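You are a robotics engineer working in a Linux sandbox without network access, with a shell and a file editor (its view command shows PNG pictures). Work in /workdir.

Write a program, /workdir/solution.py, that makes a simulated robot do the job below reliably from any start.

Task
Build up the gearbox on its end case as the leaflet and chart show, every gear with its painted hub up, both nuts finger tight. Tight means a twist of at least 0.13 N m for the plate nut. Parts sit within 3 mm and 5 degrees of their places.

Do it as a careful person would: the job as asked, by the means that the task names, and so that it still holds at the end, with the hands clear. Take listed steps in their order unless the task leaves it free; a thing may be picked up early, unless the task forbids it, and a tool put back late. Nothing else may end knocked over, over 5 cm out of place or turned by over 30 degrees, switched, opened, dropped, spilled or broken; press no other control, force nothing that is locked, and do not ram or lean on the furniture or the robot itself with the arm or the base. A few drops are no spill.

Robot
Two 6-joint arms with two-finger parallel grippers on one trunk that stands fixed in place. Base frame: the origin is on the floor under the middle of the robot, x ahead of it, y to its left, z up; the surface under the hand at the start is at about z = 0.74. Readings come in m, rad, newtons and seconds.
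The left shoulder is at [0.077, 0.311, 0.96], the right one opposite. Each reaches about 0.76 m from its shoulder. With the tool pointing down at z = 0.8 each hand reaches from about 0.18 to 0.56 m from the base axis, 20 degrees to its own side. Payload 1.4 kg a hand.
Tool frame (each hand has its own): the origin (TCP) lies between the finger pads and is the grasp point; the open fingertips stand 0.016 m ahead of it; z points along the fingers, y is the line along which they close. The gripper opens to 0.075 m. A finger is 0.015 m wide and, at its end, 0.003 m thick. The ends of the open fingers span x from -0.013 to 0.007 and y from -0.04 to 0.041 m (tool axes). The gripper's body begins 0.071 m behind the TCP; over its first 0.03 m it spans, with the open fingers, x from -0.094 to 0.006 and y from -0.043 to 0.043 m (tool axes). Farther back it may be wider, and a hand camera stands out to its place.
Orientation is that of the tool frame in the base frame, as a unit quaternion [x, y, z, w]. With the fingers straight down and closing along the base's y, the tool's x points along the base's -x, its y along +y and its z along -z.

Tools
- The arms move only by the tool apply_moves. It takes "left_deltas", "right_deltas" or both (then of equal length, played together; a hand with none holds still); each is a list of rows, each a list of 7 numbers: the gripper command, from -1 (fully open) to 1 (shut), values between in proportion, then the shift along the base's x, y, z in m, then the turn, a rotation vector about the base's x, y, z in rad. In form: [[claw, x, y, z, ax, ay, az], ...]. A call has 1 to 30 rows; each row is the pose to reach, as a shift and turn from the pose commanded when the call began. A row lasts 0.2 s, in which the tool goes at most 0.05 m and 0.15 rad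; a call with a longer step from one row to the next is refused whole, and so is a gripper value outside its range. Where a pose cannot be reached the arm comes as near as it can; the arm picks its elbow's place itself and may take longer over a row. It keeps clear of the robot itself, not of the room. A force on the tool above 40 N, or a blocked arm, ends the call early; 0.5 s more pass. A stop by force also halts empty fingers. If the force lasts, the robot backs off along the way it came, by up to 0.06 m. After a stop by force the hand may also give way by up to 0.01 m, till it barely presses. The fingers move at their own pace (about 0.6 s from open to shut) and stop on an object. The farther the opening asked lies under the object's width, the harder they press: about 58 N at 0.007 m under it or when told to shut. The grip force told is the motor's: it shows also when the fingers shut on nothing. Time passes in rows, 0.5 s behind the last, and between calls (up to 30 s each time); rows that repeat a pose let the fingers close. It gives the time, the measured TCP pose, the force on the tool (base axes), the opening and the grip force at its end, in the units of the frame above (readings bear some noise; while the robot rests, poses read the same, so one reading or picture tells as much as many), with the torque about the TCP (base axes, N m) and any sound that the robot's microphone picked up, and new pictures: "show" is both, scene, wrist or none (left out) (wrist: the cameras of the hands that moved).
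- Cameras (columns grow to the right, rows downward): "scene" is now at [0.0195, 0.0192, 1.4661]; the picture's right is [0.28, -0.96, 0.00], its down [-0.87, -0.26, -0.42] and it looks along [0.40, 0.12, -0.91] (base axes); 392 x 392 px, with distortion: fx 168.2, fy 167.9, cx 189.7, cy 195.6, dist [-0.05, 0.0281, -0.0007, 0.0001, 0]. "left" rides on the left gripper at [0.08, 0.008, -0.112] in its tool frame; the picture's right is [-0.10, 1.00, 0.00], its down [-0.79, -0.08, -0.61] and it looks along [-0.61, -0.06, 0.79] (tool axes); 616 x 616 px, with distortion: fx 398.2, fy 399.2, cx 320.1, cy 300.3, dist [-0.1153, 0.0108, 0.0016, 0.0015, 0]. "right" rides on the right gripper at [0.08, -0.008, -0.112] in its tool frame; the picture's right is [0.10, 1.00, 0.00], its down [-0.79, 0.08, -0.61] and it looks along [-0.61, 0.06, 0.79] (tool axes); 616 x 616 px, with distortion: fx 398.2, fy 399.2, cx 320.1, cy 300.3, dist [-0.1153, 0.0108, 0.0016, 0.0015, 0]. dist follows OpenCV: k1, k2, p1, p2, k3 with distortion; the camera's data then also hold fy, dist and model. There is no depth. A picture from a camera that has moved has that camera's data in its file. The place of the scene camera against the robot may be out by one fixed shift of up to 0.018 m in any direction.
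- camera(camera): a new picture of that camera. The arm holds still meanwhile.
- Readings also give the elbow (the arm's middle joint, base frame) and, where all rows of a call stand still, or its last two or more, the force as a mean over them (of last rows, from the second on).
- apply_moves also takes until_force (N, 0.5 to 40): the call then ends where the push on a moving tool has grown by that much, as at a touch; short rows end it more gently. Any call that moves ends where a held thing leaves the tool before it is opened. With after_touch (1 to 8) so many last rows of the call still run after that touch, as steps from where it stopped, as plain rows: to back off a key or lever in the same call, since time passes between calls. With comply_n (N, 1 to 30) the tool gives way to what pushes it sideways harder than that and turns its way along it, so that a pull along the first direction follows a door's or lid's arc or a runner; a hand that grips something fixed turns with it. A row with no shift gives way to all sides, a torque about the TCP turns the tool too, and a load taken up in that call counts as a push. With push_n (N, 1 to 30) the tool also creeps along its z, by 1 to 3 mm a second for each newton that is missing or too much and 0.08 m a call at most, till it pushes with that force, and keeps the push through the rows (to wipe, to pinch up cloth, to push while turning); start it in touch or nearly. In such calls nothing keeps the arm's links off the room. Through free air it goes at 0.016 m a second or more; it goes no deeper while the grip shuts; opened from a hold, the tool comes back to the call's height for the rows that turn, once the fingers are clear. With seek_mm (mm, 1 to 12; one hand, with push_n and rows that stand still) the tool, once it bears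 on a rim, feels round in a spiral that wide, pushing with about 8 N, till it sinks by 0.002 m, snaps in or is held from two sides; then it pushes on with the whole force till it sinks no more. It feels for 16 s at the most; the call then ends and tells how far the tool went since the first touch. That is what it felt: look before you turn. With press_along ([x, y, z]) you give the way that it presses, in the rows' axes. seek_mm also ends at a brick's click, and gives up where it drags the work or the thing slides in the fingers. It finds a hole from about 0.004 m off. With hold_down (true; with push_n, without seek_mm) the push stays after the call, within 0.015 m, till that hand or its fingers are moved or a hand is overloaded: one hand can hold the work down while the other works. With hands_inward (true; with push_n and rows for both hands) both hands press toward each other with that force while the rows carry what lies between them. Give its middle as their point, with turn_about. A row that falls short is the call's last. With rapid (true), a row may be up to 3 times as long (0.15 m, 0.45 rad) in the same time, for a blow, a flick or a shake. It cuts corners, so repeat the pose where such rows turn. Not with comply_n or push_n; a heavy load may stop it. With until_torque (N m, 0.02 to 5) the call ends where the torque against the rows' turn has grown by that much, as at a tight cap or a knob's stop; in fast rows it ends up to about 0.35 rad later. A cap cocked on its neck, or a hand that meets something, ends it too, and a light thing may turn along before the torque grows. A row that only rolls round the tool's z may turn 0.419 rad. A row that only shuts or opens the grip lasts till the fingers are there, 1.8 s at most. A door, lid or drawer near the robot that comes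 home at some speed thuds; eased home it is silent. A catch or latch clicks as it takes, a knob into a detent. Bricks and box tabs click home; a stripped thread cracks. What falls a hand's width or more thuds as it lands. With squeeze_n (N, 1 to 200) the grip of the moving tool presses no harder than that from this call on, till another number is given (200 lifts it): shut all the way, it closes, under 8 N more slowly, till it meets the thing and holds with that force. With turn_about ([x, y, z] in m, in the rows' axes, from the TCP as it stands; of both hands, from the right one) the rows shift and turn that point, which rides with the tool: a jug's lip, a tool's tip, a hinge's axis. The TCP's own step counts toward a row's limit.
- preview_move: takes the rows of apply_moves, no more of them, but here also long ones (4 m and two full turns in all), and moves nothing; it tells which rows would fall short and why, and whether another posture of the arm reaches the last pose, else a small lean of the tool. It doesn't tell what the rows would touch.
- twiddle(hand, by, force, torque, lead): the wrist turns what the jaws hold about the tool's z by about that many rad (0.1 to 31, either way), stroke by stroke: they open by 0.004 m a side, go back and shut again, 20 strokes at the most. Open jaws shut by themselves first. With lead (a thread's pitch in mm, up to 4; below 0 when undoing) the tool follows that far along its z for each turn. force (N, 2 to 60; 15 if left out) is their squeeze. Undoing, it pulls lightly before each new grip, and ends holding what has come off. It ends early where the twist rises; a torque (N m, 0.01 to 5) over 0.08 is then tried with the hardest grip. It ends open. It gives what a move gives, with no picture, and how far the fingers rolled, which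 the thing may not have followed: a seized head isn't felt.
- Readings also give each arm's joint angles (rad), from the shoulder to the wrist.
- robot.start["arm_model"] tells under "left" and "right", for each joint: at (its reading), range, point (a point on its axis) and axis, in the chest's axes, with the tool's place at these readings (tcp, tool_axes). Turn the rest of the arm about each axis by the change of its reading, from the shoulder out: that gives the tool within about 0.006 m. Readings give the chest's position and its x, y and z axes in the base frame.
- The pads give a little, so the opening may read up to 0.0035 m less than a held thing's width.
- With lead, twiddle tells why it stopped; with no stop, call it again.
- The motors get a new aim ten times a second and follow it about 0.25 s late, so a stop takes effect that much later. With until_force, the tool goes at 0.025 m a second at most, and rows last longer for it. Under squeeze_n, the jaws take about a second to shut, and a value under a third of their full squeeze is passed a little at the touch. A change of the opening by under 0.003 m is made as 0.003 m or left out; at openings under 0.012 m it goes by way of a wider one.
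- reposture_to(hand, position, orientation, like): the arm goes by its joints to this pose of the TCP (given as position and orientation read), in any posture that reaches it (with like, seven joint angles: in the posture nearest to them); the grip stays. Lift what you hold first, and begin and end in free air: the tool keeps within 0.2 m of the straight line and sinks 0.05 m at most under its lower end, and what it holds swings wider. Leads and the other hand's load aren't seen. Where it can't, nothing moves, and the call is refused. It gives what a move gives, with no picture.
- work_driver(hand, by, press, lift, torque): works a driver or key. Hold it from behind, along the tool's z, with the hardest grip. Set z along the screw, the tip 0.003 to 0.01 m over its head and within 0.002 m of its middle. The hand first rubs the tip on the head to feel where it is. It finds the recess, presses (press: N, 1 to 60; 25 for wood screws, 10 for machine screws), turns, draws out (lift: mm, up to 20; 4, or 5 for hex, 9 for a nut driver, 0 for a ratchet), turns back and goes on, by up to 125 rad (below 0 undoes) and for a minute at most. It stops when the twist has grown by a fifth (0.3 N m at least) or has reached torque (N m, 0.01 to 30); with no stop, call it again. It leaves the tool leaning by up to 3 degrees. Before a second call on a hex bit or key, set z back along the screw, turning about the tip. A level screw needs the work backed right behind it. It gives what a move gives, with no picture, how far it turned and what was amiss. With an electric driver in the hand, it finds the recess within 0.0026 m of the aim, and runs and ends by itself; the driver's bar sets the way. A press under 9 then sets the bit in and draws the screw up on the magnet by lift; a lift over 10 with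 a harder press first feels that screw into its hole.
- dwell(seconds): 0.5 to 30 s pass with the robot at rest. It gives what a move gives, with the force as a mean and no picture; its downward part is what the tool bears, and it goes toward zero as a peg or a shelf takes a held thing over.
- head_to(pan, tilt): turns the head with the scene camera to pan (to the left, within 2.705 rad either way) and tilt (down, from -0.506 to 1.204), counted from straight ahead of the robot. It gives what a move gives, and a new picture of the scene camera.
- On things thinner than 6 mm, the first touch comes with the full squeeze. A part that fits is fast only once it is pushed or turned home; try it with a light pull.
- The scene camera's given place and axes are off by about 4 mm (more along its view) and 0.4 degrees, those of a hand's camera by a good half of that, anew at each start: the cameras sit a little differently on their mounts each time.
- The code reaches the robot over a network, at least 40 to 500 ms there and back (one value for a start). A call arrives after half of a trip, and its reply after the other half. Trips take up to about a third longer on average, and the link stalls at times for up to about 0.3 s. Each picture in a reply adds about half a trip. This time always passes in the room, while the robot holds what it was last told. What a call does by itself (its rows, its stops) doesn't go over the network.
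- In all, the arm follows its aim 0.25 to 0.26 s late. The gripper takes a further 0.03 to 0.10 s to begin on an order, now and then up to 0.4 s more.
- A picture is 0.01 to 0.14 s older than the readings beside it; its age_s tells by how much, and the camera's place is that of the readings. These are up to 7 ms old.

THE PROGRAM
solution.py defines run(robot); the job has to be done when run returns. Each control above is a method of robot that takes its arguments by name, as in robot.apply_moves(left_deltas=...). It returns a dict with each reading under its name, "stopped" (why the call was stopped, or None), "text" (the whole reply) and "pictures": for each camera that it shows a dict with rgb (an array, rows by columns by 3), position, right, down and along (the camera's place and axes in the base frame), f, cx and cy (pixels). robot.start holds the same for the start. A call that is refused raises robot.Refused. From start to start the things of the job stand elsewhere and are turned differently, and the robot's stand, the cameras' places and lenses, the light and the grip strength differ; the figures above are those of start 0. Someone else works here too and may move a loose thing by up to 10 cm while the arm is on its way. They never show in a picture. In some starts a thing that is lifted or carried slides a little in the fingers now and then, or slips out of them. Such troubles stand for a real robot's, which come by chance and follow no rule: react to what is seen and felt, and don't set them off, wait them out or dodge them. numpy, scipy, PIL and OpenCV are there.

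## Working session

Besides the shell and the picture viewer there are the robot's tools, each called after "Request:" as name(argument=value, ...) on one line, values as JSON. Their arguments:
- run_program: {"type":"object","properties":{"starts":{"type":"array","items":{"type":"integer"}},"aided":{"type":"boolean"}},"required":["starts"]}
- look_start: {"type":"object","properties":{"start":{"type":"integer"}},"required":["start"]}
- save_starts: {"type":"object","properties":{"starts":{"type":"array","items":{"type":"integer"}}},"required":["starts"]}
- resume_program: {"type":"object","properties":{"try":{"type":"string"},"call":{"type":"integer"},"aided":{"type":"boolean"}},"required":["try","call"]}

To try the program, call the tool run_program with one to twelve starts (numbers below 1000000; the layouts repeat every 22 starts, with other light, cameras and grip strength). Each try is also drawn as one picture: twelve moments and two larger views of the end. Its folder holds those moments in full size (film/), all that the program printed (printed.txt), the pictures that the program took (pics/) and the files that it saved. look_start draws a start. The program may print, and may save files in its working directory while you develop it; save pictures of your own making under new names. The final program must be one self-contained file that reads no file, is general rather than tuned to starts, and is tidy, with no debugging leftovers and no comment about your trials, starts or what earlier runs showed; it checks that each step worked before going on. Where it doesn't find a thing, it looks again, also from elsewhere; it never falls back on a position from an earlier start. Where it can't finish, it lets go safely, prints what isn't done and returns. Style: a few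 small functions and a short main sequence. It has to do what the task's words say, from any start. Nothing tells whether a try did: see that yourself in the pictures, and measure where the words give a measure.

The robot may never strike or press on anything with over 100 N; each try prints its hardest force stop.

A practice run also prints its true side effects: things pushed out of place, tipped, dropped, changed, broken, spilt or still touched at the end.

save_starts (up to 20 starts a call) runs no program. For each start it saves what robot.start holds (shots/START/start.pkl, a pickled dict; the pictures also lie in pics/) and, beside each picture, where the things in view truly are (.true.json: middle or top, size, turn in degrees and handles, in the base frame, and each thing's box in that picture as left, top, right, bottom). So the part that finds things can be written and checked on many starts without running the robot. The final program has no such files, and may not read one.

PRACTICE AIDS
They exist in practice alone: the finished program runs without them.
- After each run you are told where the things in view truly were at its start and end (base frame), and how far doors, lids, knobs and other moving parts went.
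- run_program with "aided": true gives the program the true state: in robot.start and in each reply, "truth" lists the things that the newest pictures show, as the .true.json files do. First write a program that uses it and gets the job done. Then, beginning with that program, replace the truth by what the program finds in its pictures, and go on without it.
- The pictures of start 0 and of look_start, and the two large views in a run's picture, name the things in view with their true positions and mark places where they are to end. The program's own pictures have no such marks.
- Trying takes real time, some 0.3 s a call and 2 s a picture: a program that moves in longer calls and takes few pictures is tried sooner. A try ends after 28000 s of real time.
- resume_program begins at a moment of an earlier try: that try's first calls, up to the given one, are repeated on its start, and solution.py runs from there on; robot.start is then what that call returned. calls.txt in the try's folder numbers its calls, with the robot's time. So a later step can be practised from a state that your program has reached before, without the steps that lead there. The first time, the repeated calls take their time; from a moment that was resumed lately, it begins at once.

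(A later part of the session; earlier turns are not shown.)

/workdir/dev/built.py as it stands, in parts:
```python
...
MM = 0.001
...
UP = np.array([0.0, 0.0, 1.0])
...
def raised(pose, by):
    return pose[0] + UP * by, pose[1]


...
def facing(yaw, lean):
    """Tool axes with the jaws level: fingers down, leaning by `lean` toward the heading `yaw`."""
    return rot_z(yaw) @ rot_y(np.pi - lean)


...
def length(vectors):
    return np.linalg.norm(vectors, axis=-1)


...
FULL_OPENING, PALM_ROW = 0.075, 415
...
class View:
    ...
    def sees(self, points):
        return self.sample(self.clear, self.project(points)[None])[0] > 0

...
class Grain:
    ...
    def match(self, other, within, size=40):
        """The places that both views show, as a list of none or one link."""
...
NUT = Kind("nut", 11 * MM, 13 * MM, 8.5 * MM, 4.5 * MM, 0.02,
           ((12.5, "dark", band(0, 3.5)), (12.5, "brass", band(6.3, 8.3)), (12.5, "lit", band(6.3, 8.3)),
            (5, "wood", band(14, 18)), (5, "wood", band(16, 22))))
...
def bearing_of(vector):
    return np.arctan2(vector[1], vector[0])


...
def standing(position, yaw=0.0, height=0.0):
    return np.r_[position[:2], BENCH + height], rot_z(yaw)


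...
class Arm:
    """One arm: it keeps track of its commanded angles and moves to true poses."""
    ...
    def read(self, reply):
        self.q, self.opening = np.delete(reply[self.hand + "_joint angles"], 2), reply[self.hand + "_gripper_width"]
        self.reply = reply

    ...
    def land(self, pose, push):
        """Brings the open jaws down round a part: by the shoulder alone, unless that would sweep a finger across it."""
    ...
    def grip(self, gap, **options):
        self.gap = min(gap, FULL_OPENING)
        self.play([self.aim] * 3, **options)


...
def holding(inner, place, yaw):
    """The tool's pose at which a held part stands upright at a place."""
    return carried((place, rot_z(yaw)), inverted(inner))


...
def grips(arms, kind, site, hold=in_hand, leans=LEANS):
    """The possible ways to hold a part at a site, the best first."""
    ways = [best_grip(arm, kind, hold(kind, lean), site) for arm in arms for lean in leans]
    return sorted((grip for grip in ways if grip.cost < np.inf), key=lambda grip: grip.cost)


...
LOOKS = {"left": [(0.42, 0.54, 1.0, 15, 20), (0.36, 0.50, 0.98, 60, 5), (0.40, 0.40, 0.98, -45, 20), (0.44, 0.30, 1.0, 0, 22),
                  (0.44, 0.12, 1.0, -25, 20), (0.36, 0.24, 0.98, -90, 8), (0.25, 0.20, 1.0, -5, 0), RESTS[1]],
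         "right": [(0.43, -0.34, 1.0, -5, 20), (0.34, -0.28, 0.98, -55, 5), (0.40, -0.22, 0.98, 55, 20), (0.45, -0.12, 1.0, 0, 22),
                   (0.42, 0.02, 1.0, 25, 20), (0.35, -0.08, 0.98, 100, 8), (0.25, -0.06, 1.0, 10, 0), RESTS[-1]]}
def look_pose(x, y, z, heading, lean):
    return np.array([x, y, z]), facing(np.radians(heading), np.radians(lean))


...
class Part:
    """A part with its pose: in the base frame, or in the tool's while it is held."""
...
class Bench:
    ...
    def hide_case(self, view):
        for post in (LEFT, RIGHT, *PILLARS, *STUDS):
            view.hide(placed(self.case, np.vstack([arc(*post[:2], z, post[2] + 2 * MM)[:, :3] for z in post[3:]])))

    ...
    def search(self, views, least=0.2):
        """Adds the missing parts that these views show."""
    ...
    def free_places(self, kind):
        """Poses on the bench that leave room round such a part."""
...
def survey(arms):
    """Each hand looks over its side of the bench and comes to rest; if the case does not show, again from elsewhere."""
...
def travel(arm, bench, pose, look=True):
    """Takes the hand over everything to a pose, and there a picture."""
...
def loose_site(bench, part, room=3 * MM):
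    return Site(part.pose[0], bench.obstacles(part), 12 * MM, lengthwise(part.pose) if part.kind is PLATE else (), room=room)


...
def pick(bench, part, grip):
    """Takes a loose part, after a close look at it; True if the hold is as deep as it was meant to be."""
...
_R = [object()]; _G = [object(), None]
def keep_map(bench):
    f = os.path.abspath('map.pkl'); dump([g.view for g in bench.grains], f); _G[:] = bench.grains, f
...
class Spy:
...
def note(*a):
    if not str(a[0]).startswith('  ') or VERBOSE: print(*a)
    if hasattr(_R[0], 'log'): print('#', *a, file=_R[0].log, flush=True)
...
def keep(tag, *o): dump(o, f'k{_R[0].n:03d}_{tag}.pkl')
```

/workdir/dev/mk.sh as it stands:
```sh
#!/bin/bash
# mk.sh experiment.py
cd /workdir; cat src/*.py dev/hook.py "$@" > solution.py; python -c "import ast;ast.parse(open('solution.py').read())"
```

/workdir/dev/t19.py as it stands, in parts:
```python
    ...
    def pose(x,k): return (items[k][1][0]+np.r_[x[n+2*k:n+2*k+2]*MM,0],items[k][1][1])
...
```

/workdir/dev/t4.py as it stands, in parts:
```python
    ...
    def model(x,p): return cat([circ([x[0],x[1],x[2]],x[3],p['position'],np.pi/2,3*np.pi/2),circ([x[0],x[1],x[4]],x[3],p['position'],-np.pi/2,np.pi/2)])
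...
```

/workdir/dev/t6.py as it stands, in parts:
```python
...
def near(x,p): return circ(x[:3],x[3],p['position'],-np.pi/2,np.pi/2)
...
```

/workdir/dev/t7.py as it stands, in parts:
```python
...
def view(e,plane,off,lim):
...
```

View /workdir/pics/m.png

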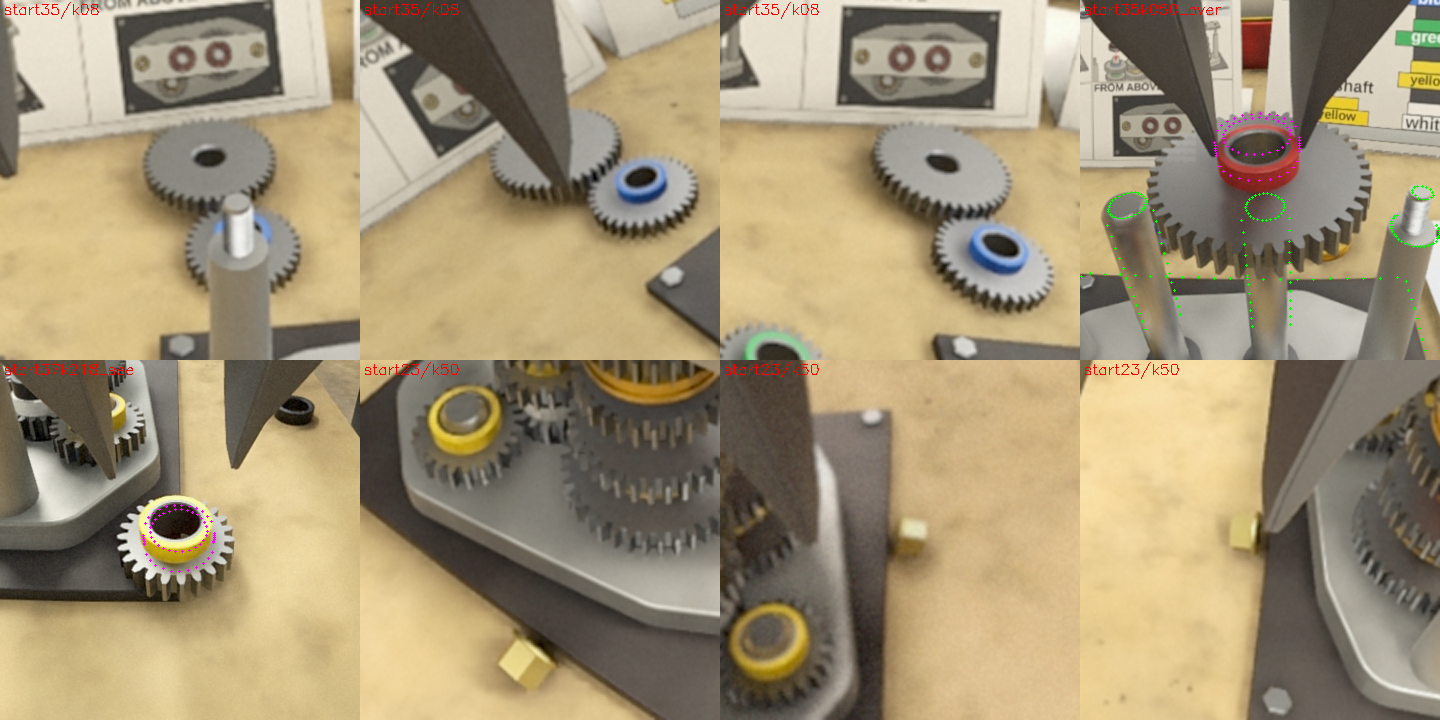

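```bash
cd /workdir && cat > dev/t41.py <<'EOF'
import glob,re,numpy as np,sys
for f in sorted(sum([glob.glob(f'/workdir/runs/{r}_*/log.txt') for r in sys.argv[1:]],[])):
    L=open(f).read().split('\n'); out=[]; kind=None; lifts=0
    for i,l in enumerate(L):
        m=re.match(r'#   > (.*?) (left|right) (\w+) cost \S+ \[ *(\S+)',l)
        if m: kind=m.group(1)[:6]+' l'+m.group(4).rstrip('.')
        if l.startswith('#    down'):
            t0=float(L[i-1].split()[1]); n0=int(L[i-1].split()[0]); lifts+=1; dz=float(re.findall(r'-?\d+\.\d*',l)[2])
        if l.startswith('#    held'):
            v=[float(x) for x in re.findall(r'-?\d+\.\d*',l)]
            if v[0]>.45 and (np.hypot(v[1],v[3])>2.8 or abs(v[5])>70): out.append('slide %s (%.0f %.0f %.0f)'%(kind,v[1],v[3],v[5]))
        if 'left the tool' in l and l[0]!='#':
            out.append('OUT %s call+%d row %s t%.1f dz%.1f'%(kind,int(l.split()[0])-n0,re.search(r'row (\d+)',l).group(1),float(l.split()[1])-t0,dz))
    print(f[14:25],lifts,' | '.join(out))
EOF
python dev/t41.py 033 034 035 036; grep -v "#    found\|#    loc" runs/036_start37/log.txt | awk '/yellow gear slipped/{f=1} f' | grep "^#" | grep -v Trying | cut -c1-110 | head -24
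```

```text
033_start16 4 OUT nut l20 call+84 row 25 t267.0 dz0.9
034_start16 0 OUT None call+-74 row 2 t317.1 dz0.9
035_start22 23 
035_start23 27 slide sleeve l35 (-0 0 -166) | OUT sleeve l25 call+1 row 7 t3.7 dz-0.6 | slide brass  l35 (1 0 -76) | slide nut l30 (-5 -2 -19) | OUT nut l30 call+1 row 6 t2.2 dz-1.0
035_start24 26 OUT sleeve l35 call+1 row 9 t3.9 dz-0.8
035_start25 25 
035_start26 27 
035_start27 33 OUT sleeve l25 call+1 row 7 t2.3 dz-0.0 | OUT bearin l25 call+1 row 5 t1.9 dz0.0 | OUT plate l40 call+1 row 30 t8.9 dz1.6 | OUT plate l10 call+1 row 5 t1.9 dz-0.3
035_start28 21 slide bearin l35 (2 2 -20)
035_start30 26 OUT brass  l30 call+1 row 7 t3.5 dz0.3 | slide sleeve l30 (0 3 34) | OUT plate l30 call+1 row 5 t2.5 dz-1.4
035_start31 28 slide yellow l54 (4 -1 65) | slide red ge l30 (4 1 -5) | slide white  l35 (4 1 -3) | slide yellow l25 (3 -1 4) | slide sleeve l25 (3 1 -4) | slide blue g l25 (3 1 4) | slide green  l25 (3 -0 1) | slide brass  l35 (2 -0 -153) | OUT sleeve l20 call+1 row 7 t3.9 dz-0.1 | slide green  l25 (3 -1 4) | slide nut l35 (4 4 -67) | slide nut l30 (3 0 -3)
035_start33 28 slide sleeve l30 (1 1 -138) | slide brass  l30 (1 0 -144) | slide bearin l30 (1 -0 -155)
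036_start29 30 OUT red ge l25 call+1 row 6 t2.5 dz1.3 | OUT white  l30 call+1 row 9 t3.6 dz-0.8 | slide orange l25 (4 6 11) | OUT blue g l25 call+1 row 8 t2.6 dz0.7 | OUT plate l51 call+1 row 28 t8.5 dz0.1
036_start32 28 slide bearin l35 (-0 1 -118) | OUT bearin l20 call+1 row 5 t2.2 dz0.3 | OUT bearin l20 call+1 row 6 t2.3 dz0.4
036_start34 27 slide white  l35 (-2 2 -16)
036_start35 3 slide red ge l25 (2 5 2) | OUT red ge l25 call+3 row 9 t11.1 dz1.8
036_start36 27 slide brass  l35 (0 0 -81)
036_start37 20 slide yellow l44 (6 -0 15) | slide yellow l44 (3 -2 177) | slide yellow l44 (4 -1 11) | slide yellow l44 (1 -2 98) | OUT red ge l30 call+1 row 9 t3.2 dz0.4 | slide red ge l30 (4 -0 -12) | slide white  l35 (3 0 1) | OUT brass  l25 call+1 row 6 t2.5 dz-0.3 | OUT orange l25 call+1 row 5 t2.0 dz0.3 | slide orange l25 (3 -0 13) | OUT yellow l20 call+1 row 6 t2.4 dz0.5
036_start38 27 slide yellow l44 (4 -0 -3) | slide bearin l35 (-0 1 -166) | slide bearin l20 (4 -0 5) | slide nut l20 (3 -1 6)
036_start39 27 slide sleeve l25 (-2 2 -27)
036_start40 29 slide red ge l35 (4 5 -26) | OUT sleeve l30 call+1 row 11 t3.1 dz-0.6 | OUT orange l25 call+1 row 6 t2.2 dz1.2
036_start41 27 slide brass  l35 (-0 0 -130) | OUT brass  l25 call+1 row 8 t2.7 dz1.2 | OUT green  l25 call+1 row 9 t2.6 dz2.4
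#   > yellow gear left False cost 2.2 [ 22.  -84.9] [307.1 322.1]
#    see 1.00 [ 1.2  1.6  7.4 -0.  -0.   0.2]
#    landed [-3.2  1.4 -1.2  5.  12.2  3.2]
#    down [-2.8  1.5 -1.2  5.4 10.3  3.2] width 37.5 [-1.2, 1.2, 8.5]
#   > yellow gear left False cost 2.4 [ 13.  -85.1] [308.3 321.2]
#   room 16.54798857535987
#    see 1.00 [ 0.8  2.1  7.4 -0.  -0.  -0.5]
#    landed [-4.2 -0.  -1.7  0.3 11.5  1.2]
#    down [-4.5  0.4 -1.3  2.7 12.2  3.3] width 37.3 [-1.6, -0.3, 9.3]
#   > yellow gear left False cost 2.4 [ 13.  -85.1] [308.4 321.2]
#   room 16.265448405954988
#    see 1.00 [ 0.1  1.4  7.4 -0.   0.   0.1]
#    landed [-3.6  0.4 -1.3  2.5 12.1  8.4]
#    down [-2.5  0.4 -1.3  2.9  7.3  4.5] width 37.3 [-0.3, -0.4, 10.3]
#   > yellow gear left False cost 2.5 [ 19.  -85.1] [308.3 321.2]
#    see 1.00 [-0.1  2.   7.9 -0.   0.  -0.2]
#    landed [-2.4  1.2 -1.3  5.3  8.2  3.7]
#    down [-1.9  1.2 -1.3  4.7  6.1  3.7] width 37.3 [-1.0, -0.2, 8.2]
#   > yellow gear left False cost 2.5 [ 19.  -85.1] [308.3 321.2]
#    see 1.00 [-0.   1.8  7.5 -0.  -0.  -0.2]
#    landed [-2.9 -0.8 -2.3 -1.6  9.1 -3.5]
#    landed [-2.3 -0.9 -1.6 -1.3  3.5 -2. ]
#    down [-2.5 -0.9 -1.5 -1.6  5.9  1.5] width 37.3 [-2.0, 0.0, 8.6]
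#   > yellow gear left False cost 2.5 [ 22.  -85.1] [308.3 321.2]
```

```bash
cd /workdir && cat > dev/t42.py <<'EOF'
import glob,re,numpy as np,sys,collections
D=collections.defaultdict(list)
for f in sorted(sum([glob.glob(f'/workdir/runs/{r}_*/log.txt') for r in sys.argv[1:]],[])):
    for l in open(f):
        m=re.match(r'#   > (.*?) (left|right) (\w+) cost \S+ \[ *(\S+)',l)
        if m: kind=m.group(1)
        m=re.match(r'#    (see|held|seat) (\S+)',l)
        if m: D[m.group(1),kind].append(float(m.group(2)))
for k in sorted(D): v=np.sort(D[k]); print(k,len(v),v[:6],np.percentile(v,[25,50]))
EOF
python dev/t42.py 035 036; for s in 29 32 34 36 38 39 40 41; do echo "== $s"; grep "^#" runs/036_start$s/log.txt | awk '/> plate/{f=1} f{print} /> nut/{if(f)exit}' | grep "seat" | cut -c5-60 | tr '\n' '|'; echo; done; grep "^#" runs/036_start29/log.txt | grep press | cut -c1-90
```

```text
('held', 'bearing') 41 [0.61 0.62 0.63 0.7  0.71 0.72] [0.79 0.86]
('held', 'blue gear') 36 [0.83 0.87 0.87 0.89 0.89 0.89] [0.9  0.93]
('held', 'brass hub') 45 [0.55 0.63 0.73 0.77 0.78 0.8 ] [0.88 0.92]
('held', 'green gear') 36 [0.72 0.8  0.82 0.83 0.85 0.85] [0.87  0.895]
('held', 'nut') 40 [0.35 0.5  0.51 0.56 0.59 0.59] [0.655 0.71 ]
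('held', 'orange gear') 19 [0.9  0.92 0.92 0.92 0.92 0.92] [0.92 0.95]
('held', 'plate') 19 [0.62 0.64 0.66 0.66 0.66 0.67] [0.665 0.7  ]
('held', 'red gear') 20 [0.89 0.9  0.92 0.93 0.94 0.95] [0.9475 0.95  ]
('held', 'sleeve') 75 [0.57 0.63 0.63 0.64 0.68 0.69] [0.77 0.84]
('held', 'white gear') 19 [0.45 0.66 0.67 0.71 0.71 0.72] [0.715 0.84 ]
('held', 'yellow gear') 45 [0.45 0.45 0.47 0.48 0.5  0.5 ] [0.55 0.76]
('seat', 'bearing') 36 [0.35 0.36 0.55 0.69 0.69 0.7 ] [0.8125 0.85  ]
('seat', 'blue gear') 36 [0.64 0.91 0.93 0.93 0.93 0.93] [0.9375 0.96  ]
('seat', 'brass hub') 37 [0.22 0.23 0.34 0.41 0.49 0.49] [0.53 0.66]
('seat', 'green gear') 36 [0.16 0.16 0.77 0.8  0.8  0.81] [0.83 0.93]
('seat', 'orange gear') 19 [0.19 0.96 0.98 0.98 0.98 0.98] [0.98 1.  ]
('seat', 'plate') 35 [0.43 0.48 0.51 0.52 0.54 0.56] [0.59 0.67]
('seat', 'red gear') 19 [0.26 0.93 0.95 0.97 0.98 0.98] [0.98 1.  ]
('seat', 'sleeve') 73 [0.23 0.52 0.58 0.71 0.71 0.71] [0.87 0.94]
('seat', 'white gear') 19 [0.14 0.14 0.17 0.26 0.59 0.72] [0.655 0.76 ]
('seat', 'yellow gear') 38 [0.64 0.66 0.75 0.75 0.79 0.8 ] [0.9   0.975]
('see', 'bearing') 58 [0.45 0.51 0.74 0.75 0.77 0.77] [0.85 0.88]
('see', 'blue gear') 40 [0.87 0.92 0.92 0.95 0.97 0.97] [0.995 1.   ]
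('see', 'brass hub') 53 [0.17 0.84 0.85 0.85 0.86 0.87] [0.91 0.93]
('see', 'green gear') 39 [0.9  0.97 0.97 0.97 0.97 0.97] [0.975 0.98 ]
('see', 'nut') 65 [0.13 0.15 0.17 0.19 0.25 0.53] [0.83 0.87]
('see', 'orange gear') 21 [0.65 0.75 0.97 0.97 1.   1.  ] [1. 1.]
('see', 'plate') 32 [0.6  0.61 0.64 0.65 0.66 0.67] [0.705 0.77 ]
('see', 'red gear') 25 [0.   0.71 1.   1.   1.   1.  ] [1. 1.]
('see', 'sleeve') 111 [0.   0.73 0.8  0.82 0.84 0.84] [0.91 0.96]
('see', 'white gear') 23 [0.34 0.47 0.74 0.84 0.84 0.86] [0.86 0.93]
('see', 'yellow gear') 50 [0.71 0.71 0.87 0.89 0.9  0.92] [0.97 1.  ]
== 29
 seat 0.73 [-0.8  0.1 -0.   0.   0.  -0. ]| seat 0.69 [ 0.3 -0.3 -0.4 -0.   0.   0. ]| seat 0.69 [ 0.5 -0.3 -0.2  0.   0.  -0. ]|
== 32
 seat 0.67 [-0.9  0.6 -0.5 -0.   0.   0. ]| seat 0.71 [-0.2 -0.  -0.2 -0.  -0.   0. ]| seat 0.69 [-0.5  0.1 -0.2 -0.  -0.   0. ]|
== 34
 seat 0.69 [ 0.  -0.1 -0.   0.   0.  -0. ]| seat 0.67 [-0.2  0.8 -0.4  0.   0.  -0. ]| seat 0.67 [-0.3  0.8 -0.3  0.   0.  -0. ]|
== 36
 seat 0.59 [ 0.4  0.8  5.8 60.   0.   0. ]| seat 0.61 [ 0.   0.3  5.3 60.   0.   0. ]| seat 0.43 [-0.   0.2  1.1 -0.  -0.   0. ]|
== 38
 seat 0.56 [-0.4 -0.2 -0.6  0.   0.  -0. ]| seat 0.70 [-0.1  0.2 -0.3 -0.   0.  -0. ]| seat 0.71 [-0.1  0.3 -0.5  0.   0.   0. ]|
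== 39
 seat 0.65 [-1.1  0.6 -0.3 -0.  -0.   0. ]| seat 0.72 [-0.3 -0.8 -0.5 -0.   0.  -0. ]| seat 0.73 [-0.5  0.5 -0.5 -0.  -0.   0. ]|
== 40
 seat 0.59 [ 0.4  0.7 -0.5 -0.   0.   0. ]| seat 0.67 [ 0.6  0.6 -0.2 -0.   0.   0. ]| seat 0.70 [ 1.   0.5 -0.4 -0.  -0.   0. ]|
== 41
 seat 0.56 [-0.4  0.6 -0.1 -0.   0.   0. ]| seat 0.65 [-0.3 -0.7 -0.  -0.   0.   0. ]| seat 0.63 [-0.1 -0.7 -0.1 -0.   0.   0. ]|
#    press [-0.2 -0.1  2.7 -7.4 -2.4  2.1] [0.7, -0.6, 3.3]
#    press [-0.4  0.9  1.8 -2.6 -0.1  4.6] [-1.4, 0.8, 3.5]
#    press [-0.1 -0.5  1.9 -2.9 -2.2  1.6] [-0.2, -0.2, 7.4]
#    press [-0.2  0.7  1.9 -0.7 -1.5  4.3] [-1.9, -0.2, 6.1]
#    press [-0.4 -0.1  1.9  3.7  3.2 -5.9] [3.1, -2.0, 4.6]
#    press [ 0.1 -0.4  2.7  2.1 -0.3 -4. ] [2.0, -1.6, 3.0]
#    press [-0.5 -0.4  1.9 -0.9 -3.6 -4.6] [3.4, -1.7, 5.5]
#    press [-0.2 -1.1  1.7  0.9  0.9 -3.6] [-3.9, 2.4, 0.8]
```

```bash
cd /workdir && for s in 29 32 34 36 38 39 40 41; do echo "== $s"; python - <<EOF
L=[l.strip() for l in open('/workdir/runs/036_start$s/log.txt') if l.startswith('#')]
for i,l in enumerate(L):
    if 'tight' in l:
        j=max(k for k in range(i) if 'stroke' in L[k])
        n=sum('stroke' in x for x in L[max(k for k in range(i) if 'pull' in L[k]):i])
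        print(n,L[j][5:28],i-j-1,' | '.join(x[11:] for x in L[max(j+1,i-6):i]))
EOF
done; grep -B12 -A8 "^390 " runs/036_start32/log.txt | grep -v "#    loc" | cut -c1-150 | tail -14; grep -B5 -A6 "^355 " runs/036_start34/log.txt | cut -c1-150
```

```text
== 29
18 stroke 153.0 width 16.1 2 16.3 0.4 2.4 | 16.8 0.43 2.5
18 stroke 153.0 width 16.1 3 16.1 0.24 1.8 | 16.4 0.4 2.3 | 17.0 0.42 2.6
== 32
18 stroke 153.0 width 16.3 2 16.3 0.43 2.3 | 17.0 0.48 2.7
18 stroke 153.0 width 15.9 3 16.3 0.28 2.1 | 16.3 0.41 2.6 | 16.6 0.38 2.0
== 34
18 stroke 153.0 width 16.3 3 16.3 0.32 1.7 | 16.6 0.41 2.3 | 17.0 0.37 2.6
18 stroke 153.0 width 16.3 3 16.3 0.22 1.5 | 16.3 0.36 2.4 | 17.0 0.34 2.4
== 36
18 stroke 153.0 width 16.1 3 16.1 0.23 1.6 | 16.3 0.37 2.3 | 16.8 0.35 2.5
18 stroke 153.0 width 16.2 3 16.2 0.32 1.8 | 16.5 0.46 2.6 | 17.3 0.41 2.4
== 38
18 stroke 153.0 width 16.0 2 16.3 0.33 2.1 | 16.7 0.36 2.3
18 stroke 153.0 width 16.0 3 16.0 0.29 1.8 | 16.3 0.39 2.4 | 17.0 0.31 2.3
== 39
18 stroke 153.0 width 16.2 3 16.2 0.3 1.8 | 16.2 0.41 2.6 | 17.1 0.43 2.6
18 stroke 153.0 width 16.2 14 16.2 0.05 0.5 | 16.2 0.16 1.2 | 16.2 0.28 1.9 | 16.2 0.48 2.7 | 16.8 0.46 2.3 | 17.6 0.35 1.3
== 40
18 stroke 153.0 width 16.2 3 16.2 0.27 1.8 | 16.6 0.41 2.6 | 17.3 0.42 2.4
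18 stroke 153.0 width 16.2 3 16.2 0.26 1.5 | 16.6 0.38 2.4 | 17.3 0.38 2.2
== 41
18 stroke 153.0 width 16.2 6 16.2 0.03 0.7 | 16.2 0.07 1.0 | 16.2 0.09 0.7 | 16.3 0.29 1.7 | 16.5 0.52 2.5 | 17.4 0.41 2.2
18 stroke 153.0 width 16.1 3 16.2 0.25 1.8 | 16.5 0.39 2.4 | 17.1 0.38 2.2
387 1113.8 apply_moves {'left_deltas': 6, 'show': 'none'} None []
388 1116.4 apply_moves {'left_deltas': 9, 'show': 'none'} None []
#    poise [ 0.4 -0.9 15.5] [ 4.2  2.2 -0.8  0.8 -2.2  2.4]
389 1118.3 apply_moves {'left_deltas': 6, 'show': 'none'} None []
#    landed [-1.  -1.1 -1.6 -3.3  3.3  0. ]
390 1119.4 apply_moves {'left_deltas': 3, 'show': 'none', 'squeeze_n': 200} stopped in row 1 (left hand): the force on the tool passed its limit at 40
#    down [  0.6  -4.9   1.6 -12.7  -4.5  -1.7] width 15.9 [-1.6, 1.2, -0.6]
391 1122.0 apply_moves {'left_deltas': 8, 'show': 'none'} None []
392 1123.0 reposture_to {'hand': 'left', 'position': [0.5258164717538779, 0.008079275246887448, 0.9458374959252336], 'like': [0.5426606286801838, 1.02
393 1127.3 apply_moves {'left_deltas': 17, 'show': 'none'} None []
394 1129.9 apply_moves {'left_deltas': 9, 'show': 'wrist'} None []
#    held 0.70 [-0.9  0.2  0.1  2.6 11.   4.6]
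#    case 0.58 [-0.1  0.6  0.7  2.1  0.2  0.1]
395 1133.1 apply_moves {'left_deltas': 9, 'show': 'none'} None []
#    poise [-0.1  7.2  8.8] [ 12.   12.  -12.   11.5 -12.    6.7]
353 940.9 apply_moves {'left_deltas': 6, 'show': 'none'} None []
#    landed [  0.9   5.7   7.7  10.8 -14.6  18.4]
354 942.3 apply_moves {'left_deltas': 3, 'show': 'none', 'squeeze_n': 200} None []
#    down [ -0.9  -1.4   7.4   0.1 -16.6   5.7] width 0.0 [0.4, 1.0, 5.5]
355 944.2 apply_moves {'left_deltas': 3, 'show': 'none'} None ['left hand out of reach, approached as far as the arm can: row 1 (row 1: the arm is str
# Trying again: the plate was not gripped well
356 946.2 apply_moves {'left_deltas': 7, 'show': 'none'} None []
357 947.4 reposture_to {'hand': 'left', 'position': [0.5731243561886952, 0.02270724206612977, 0.9481150061522836], 'like': [0.5626866526404954, 1.0505
358 952.3 apply_moves {'left_deltas': 21, 'show': 'none'} None []
359 953.4 apply_moves {'right_deltas': 2, 'show': 'none'} None []
360 954.2 reposture_to {'hand': 'right', 'position': [0.24936683099714113, -0.3416573232360387, 1.0027095987061903], 'like': [-0.2036307608818981, -0.
```

```bash
cd /workdir && awk '$1==372{f=1} $1==408{exit} f' runs/036_start32/log.txt | grep -v "#    loc" | grep -v "apply_moves.*None \[\]$"| cut -c1-110; echo; awk '$1==322{f=1} $1==375{exit} f' runs/036_start34/log.txt | grep -v "#    loc" | grep -v "None \[\]$"| cut -c1-110
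```

```text
#    press [-2.2 -1.3  2.2 -3.7  3.7 -0.1] [-0.1, -0.3, 3.5]
#    press [-2.4 -1.9  1.5 -2.9  5.6 -1.7] [-2.0, -1.5, 4.4]
#    press [-2.9 -1.8  1.4 -2.7  7.6 -1.7] [-2.8, -0.1, 7.4]
#    press [-2.4 -1.9  1.5 -2.9  5.6 -1.7] [-2.4, -0.5, 5.8]
#    press [-1.   0.4  1.8  2.1  1.3 -5.6] [-0.1, 0.9, 4.4]
#    press [-1.1  1.3  1.7  2.6  3.1 -2.6] [-0.7, 0.5, 5.1]
#    press [-1.1  1.4  1.7  2.7  3.  -2.2] [-1.2, 1.2, 7.4]
#    press [-0.6  1.2  1.8  2.1  1.2 -2.1] [-2.2, 1.0, 6.1]
#    case 0.46 [-0.4  1.   0.4  0.9  2.9 -1. ]
#    seat 0.69 [-0.5  0.1 -0.2 -0.  -0.   0. ]
#   > nut left True cost 1.4 [ 30.  -32.7] [555.4 -18.5]
#    see 0.94 [  0.5   0.4  -0.1  -0.   -0.  350.7]
#    poise [ 0.4 -0.9 15.5] [ 4.2  2.2 -0.8  0.8 -2.2  2.4]
#    landed [-1.  -1.1 -1.6 -3.3  3.3  0. ]
390 1119.4 apply_moves {'left_deltas': 3, 'show': 'none', 'squeeze_n': 200} stopped in row 1 (left hand): the 
#    down [  0.6  -4.9   1.6 -12.7  -4.5  -1.7] width 15.9 [-1.6, 1.2, -0.6]
392 1123.0 reposture_to {'hand': 'left', 'position': [0.5258164717538779, 0.008079275246887448, 0.945837495925
#    held 0.70 [-0.9  0.2  0.1  2.6 11.   4.6]
#    case 0.58 [-0.1  0.6  0.7  2.1  0.2  0.1]
#    poise [-0.   0.3  7.8] [ 4.2  1.2 -0.3  0.3 -3.8  2.6]
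#    pull 0.3
#    stroke 161.5 width 16.3 [ 1.3  1.3 -0.3 -4.9 -0.4  5. ]
#    stroke 161.0 width 15.9 [ 1.4  0.6  0.7 -3.9 -4.6  4.3]

#    low [-0.   0.9 -0.7  5.6 -1.2  1.9] [3.8, -0.8, 0.0]
#    seat 0.82 [ 0.1  0.9 -0.4 -0.  -0.  -0. ]
#   > plate left True cost 2.7 [35.  6.] [610.2  23. ]
#    see 0.60 [ 12.7  -1.5   2.4   0.   -0.  -21.5]
#    poise [-4.  11.9  8. ] [ 3.   5.6 -0.9  2.8 -7.   3.4]
#    poise [-3.5 10.1  7.9] [  5.5   9.2  -4.5   4.5 -10.3   4.5]
#    poise [-2.2  9.3  9.1] [  8.   12.   -8.1   4.6 -12.    5.1]
#    poise [-2.6  8.2  7.2] [  9.9  12.  -11.7   8.2 -12.    6.2]
#    poise [-0.4  6.5  8. ] [ 11.2  10.3 -11.7   5.3 -12.    6.4]
#    landed [  0.8   6.3   7.1  14.2 -10.8  13.5]
#    poise [-2.   7.6  8. ] [ 12.   12.  -12.    7.8 -12.    7. ]
#    poise [-1.   5.9  8.3] [ 12.   12.  -12.    8.3 -12.    7.5]
#    poise [-0.9  6.5  9. ] [ 12.   12.  -12.   11.9 -12.    8. ]
#    poise [-0.7  6.1  9. ] [ 12.   12.  -12.   12.  -12.    7.7]
#    poise [-0.5  6.5  8.8] [ 12.   12.  -12.   12.  -12.    7.3]
#    landed [  1.3   4.8   7.7   8.  -14.5  14.8]
#    poise [-1.9  5.8  8.2] [ 12.   12.  -12.   12.  -12.    6.4]
#    poise [-0.3  9.1  8.4] [ 12.   12.  -12.   12.  -12.    8.7]
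#    poise [-0.9  6.7  9. ] [ 12.   12.  -12.   10.9 -12.    7.7]
#    poise [-2.3  6.2  7.5] [ 12.  12. -12.  12. -12.   8.]
#    poise [-1.   6.8  8.7] [ 12.   12.  -12.   12.  -12.    7.6]
#    landed [  1.1   5.5   7.5   9.4 -12.2  13.7]
#    poise [-3.1  7.2  8.9] [ 12.   12.  -12.   12.  -12.    6.7]
#    poise [-2.2  6.3  7.9] [ 12.   12.  -12.   12.  -12.    5.7]
#    poise [-0.6  6.6  8.7] [ 12.   10.7 -12.    8.6 -12.    5.9]
#    poise [-1.4  6.5  8.2] [ 12.   12.  -12.   12.  -12.    7.1]
#    poise [-0.1  7.2  8.8] [ 12.   12.  -12.   11.5 -12.    6.7]
#    landed [  0.9   5.7   7.7  10.8 -14.6  18.4]
#    down [ -0.9  -1.4   7.4   0.1 -16.6   5.7] width 0.0 [0.4, 1.0, 5.5]
355 944.2 apply_moves {'left_deltas': 3, 'show': 'none'} None ['left hand out of reach, approached as far as t
# Trying again: the plate was not gripped well
#    found plate 0.79 [599.6  30.5]
#   > plate left True cost 1.6 [35.  0.] [599.6  30.5]
#    see 0.79 [ 1.2 -1.  -0.3  0.  -0.  -7.2]
#    poise [-3.5 -7.3  9.6] [ 9.1  9.8 -8.8  8.  -8.4  5.7]
#    poise [-3.2 -7.1 10.4] [ 5.7  8.6 -7.2  6.3 -6.6  4.2]
#    poise [-0.3 -3.4 12.6] [ 4.6  7.4 -3.6  4.  -5.2  4.1]
#    poise [-1.8 -2.8 11.4] [ 3.2  5.3  0.   0.4 -4.3  2.6]
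#    poise [ 0.2 -2.7 11.6] [ 2.2  5.3 -0.4  2.2 -4.   2.5]
#    landed [ -0.8  -3.8   1.8 -10.1   2.1  -3.6]
#    down [-0.5 -3.3  1.9 -7.5  0.6 -1.8] width 13.7 [-2.2, 0.2, 0.2]
```

```bash
cd /workdir && cat > dev/e8.py <<'EOF'
def run(robot):
    robot=_R[0]=Spy(robot)
    arms=[Arm(robot,h) for h in LOOKS]
    bench=survey(arms); keep_map(bench); keep('state',arms,bench)
    rng=np.random.default_rng(int(bench.case[0][0]*1e5))
    def truth(near):
        c=[t for t in (robot.truth or []) if 'nut' in t['name']]
        t=min(c,key=lambda t:length(np.array(t['centre'])[:2]-near[:2]),default=None)
        return t if t and length(np.array(t['centre'])[:2]-near[:2])<.2 else None
    try:
        ways=[(g,p) for p in bench.parts if p.kind is NUT for g in grips(arms,NUT,loose_site(bench,p))]
        take,part=min(ways,key=lambda w:w[0].cost); arm=take.arm
        pick(bench,part,take)
        off=part.pose[0][:2]-np.array(truth(part.pose[0])['centre'])[:2]
        for n in range(6):
            spots=[p[0] for p in bench.free_places(replace(NUT,radius=30*MM))]
            spot=min(spots,key=lambda p:length(p[:2]-[.42,-.1]-rng.normal(0,.05,2)))
            lean=np.radians([-20,25,0,55,25,-10][n]); h=[.2,.22,.15,.15,.22,.12][n]
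            travel(arm,bench,(spot+UP*h,facing(bearing_of(spot-arm.model.shoulder),lean)),look=False)
            arm.held=None; arm.grip(36*MM); arm.grip(FULL_OPENING)
            sights=sorted(zip(bench.grains,[(a,l) for a in arms for l in LOOKS[a.hand]]),key=lambda s:length(s[0].view.pose[0]-spot)+1-s[0].view.sees(spot[None])[0]+9*(s[1][0] is not arm))
            views=[]; t=None
            for _,(a,look) in sights[:3]:
                travel(arm,bench,look_pose(*look)); bench.hide_case(arm.view); views.append(arm.view); t=truth(spot) or t
            print(n,np.degrees(lean),spot*1e3,t and (t['centre'],t['yaw'],t.get('tilt')))
            if not t: break
            at=np.array(t['centre'])[:2]+off
            part=Part(replace(NUT,neck=12*MM),standing(at)); site=loose_site(bench,part,0)
            G=grips([arm],part.kind,site); close=[]
            if not G: break
            G2=grips([arm],part.kind,replace(site,yaws=(G[0].yaw+rng.choice([-1,1])*1.0,)))
            arm.gap=36*MM
            for g in G2[:1]+G[:1]:
                travel(arm,bench,raised(holding(g.inner,part.pose[0],g.yaw),40*MM)); close.append(arm.view)
            keep('drop',views,close,at,t,bench)
            low=holding(g.inner,part.pose[0],g.yaw); arm.land(low,.4); arm.grip(0,squeeze_n=200); print('  w',arm.opening)
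            if arm.opening<8*MM: break
            arm.held=Part(NUT,g.inner)
    except Exception: note(traceback.format_exc())
EOF
dev/mk.sh dev/e8.py
```

```text
(no output)
```

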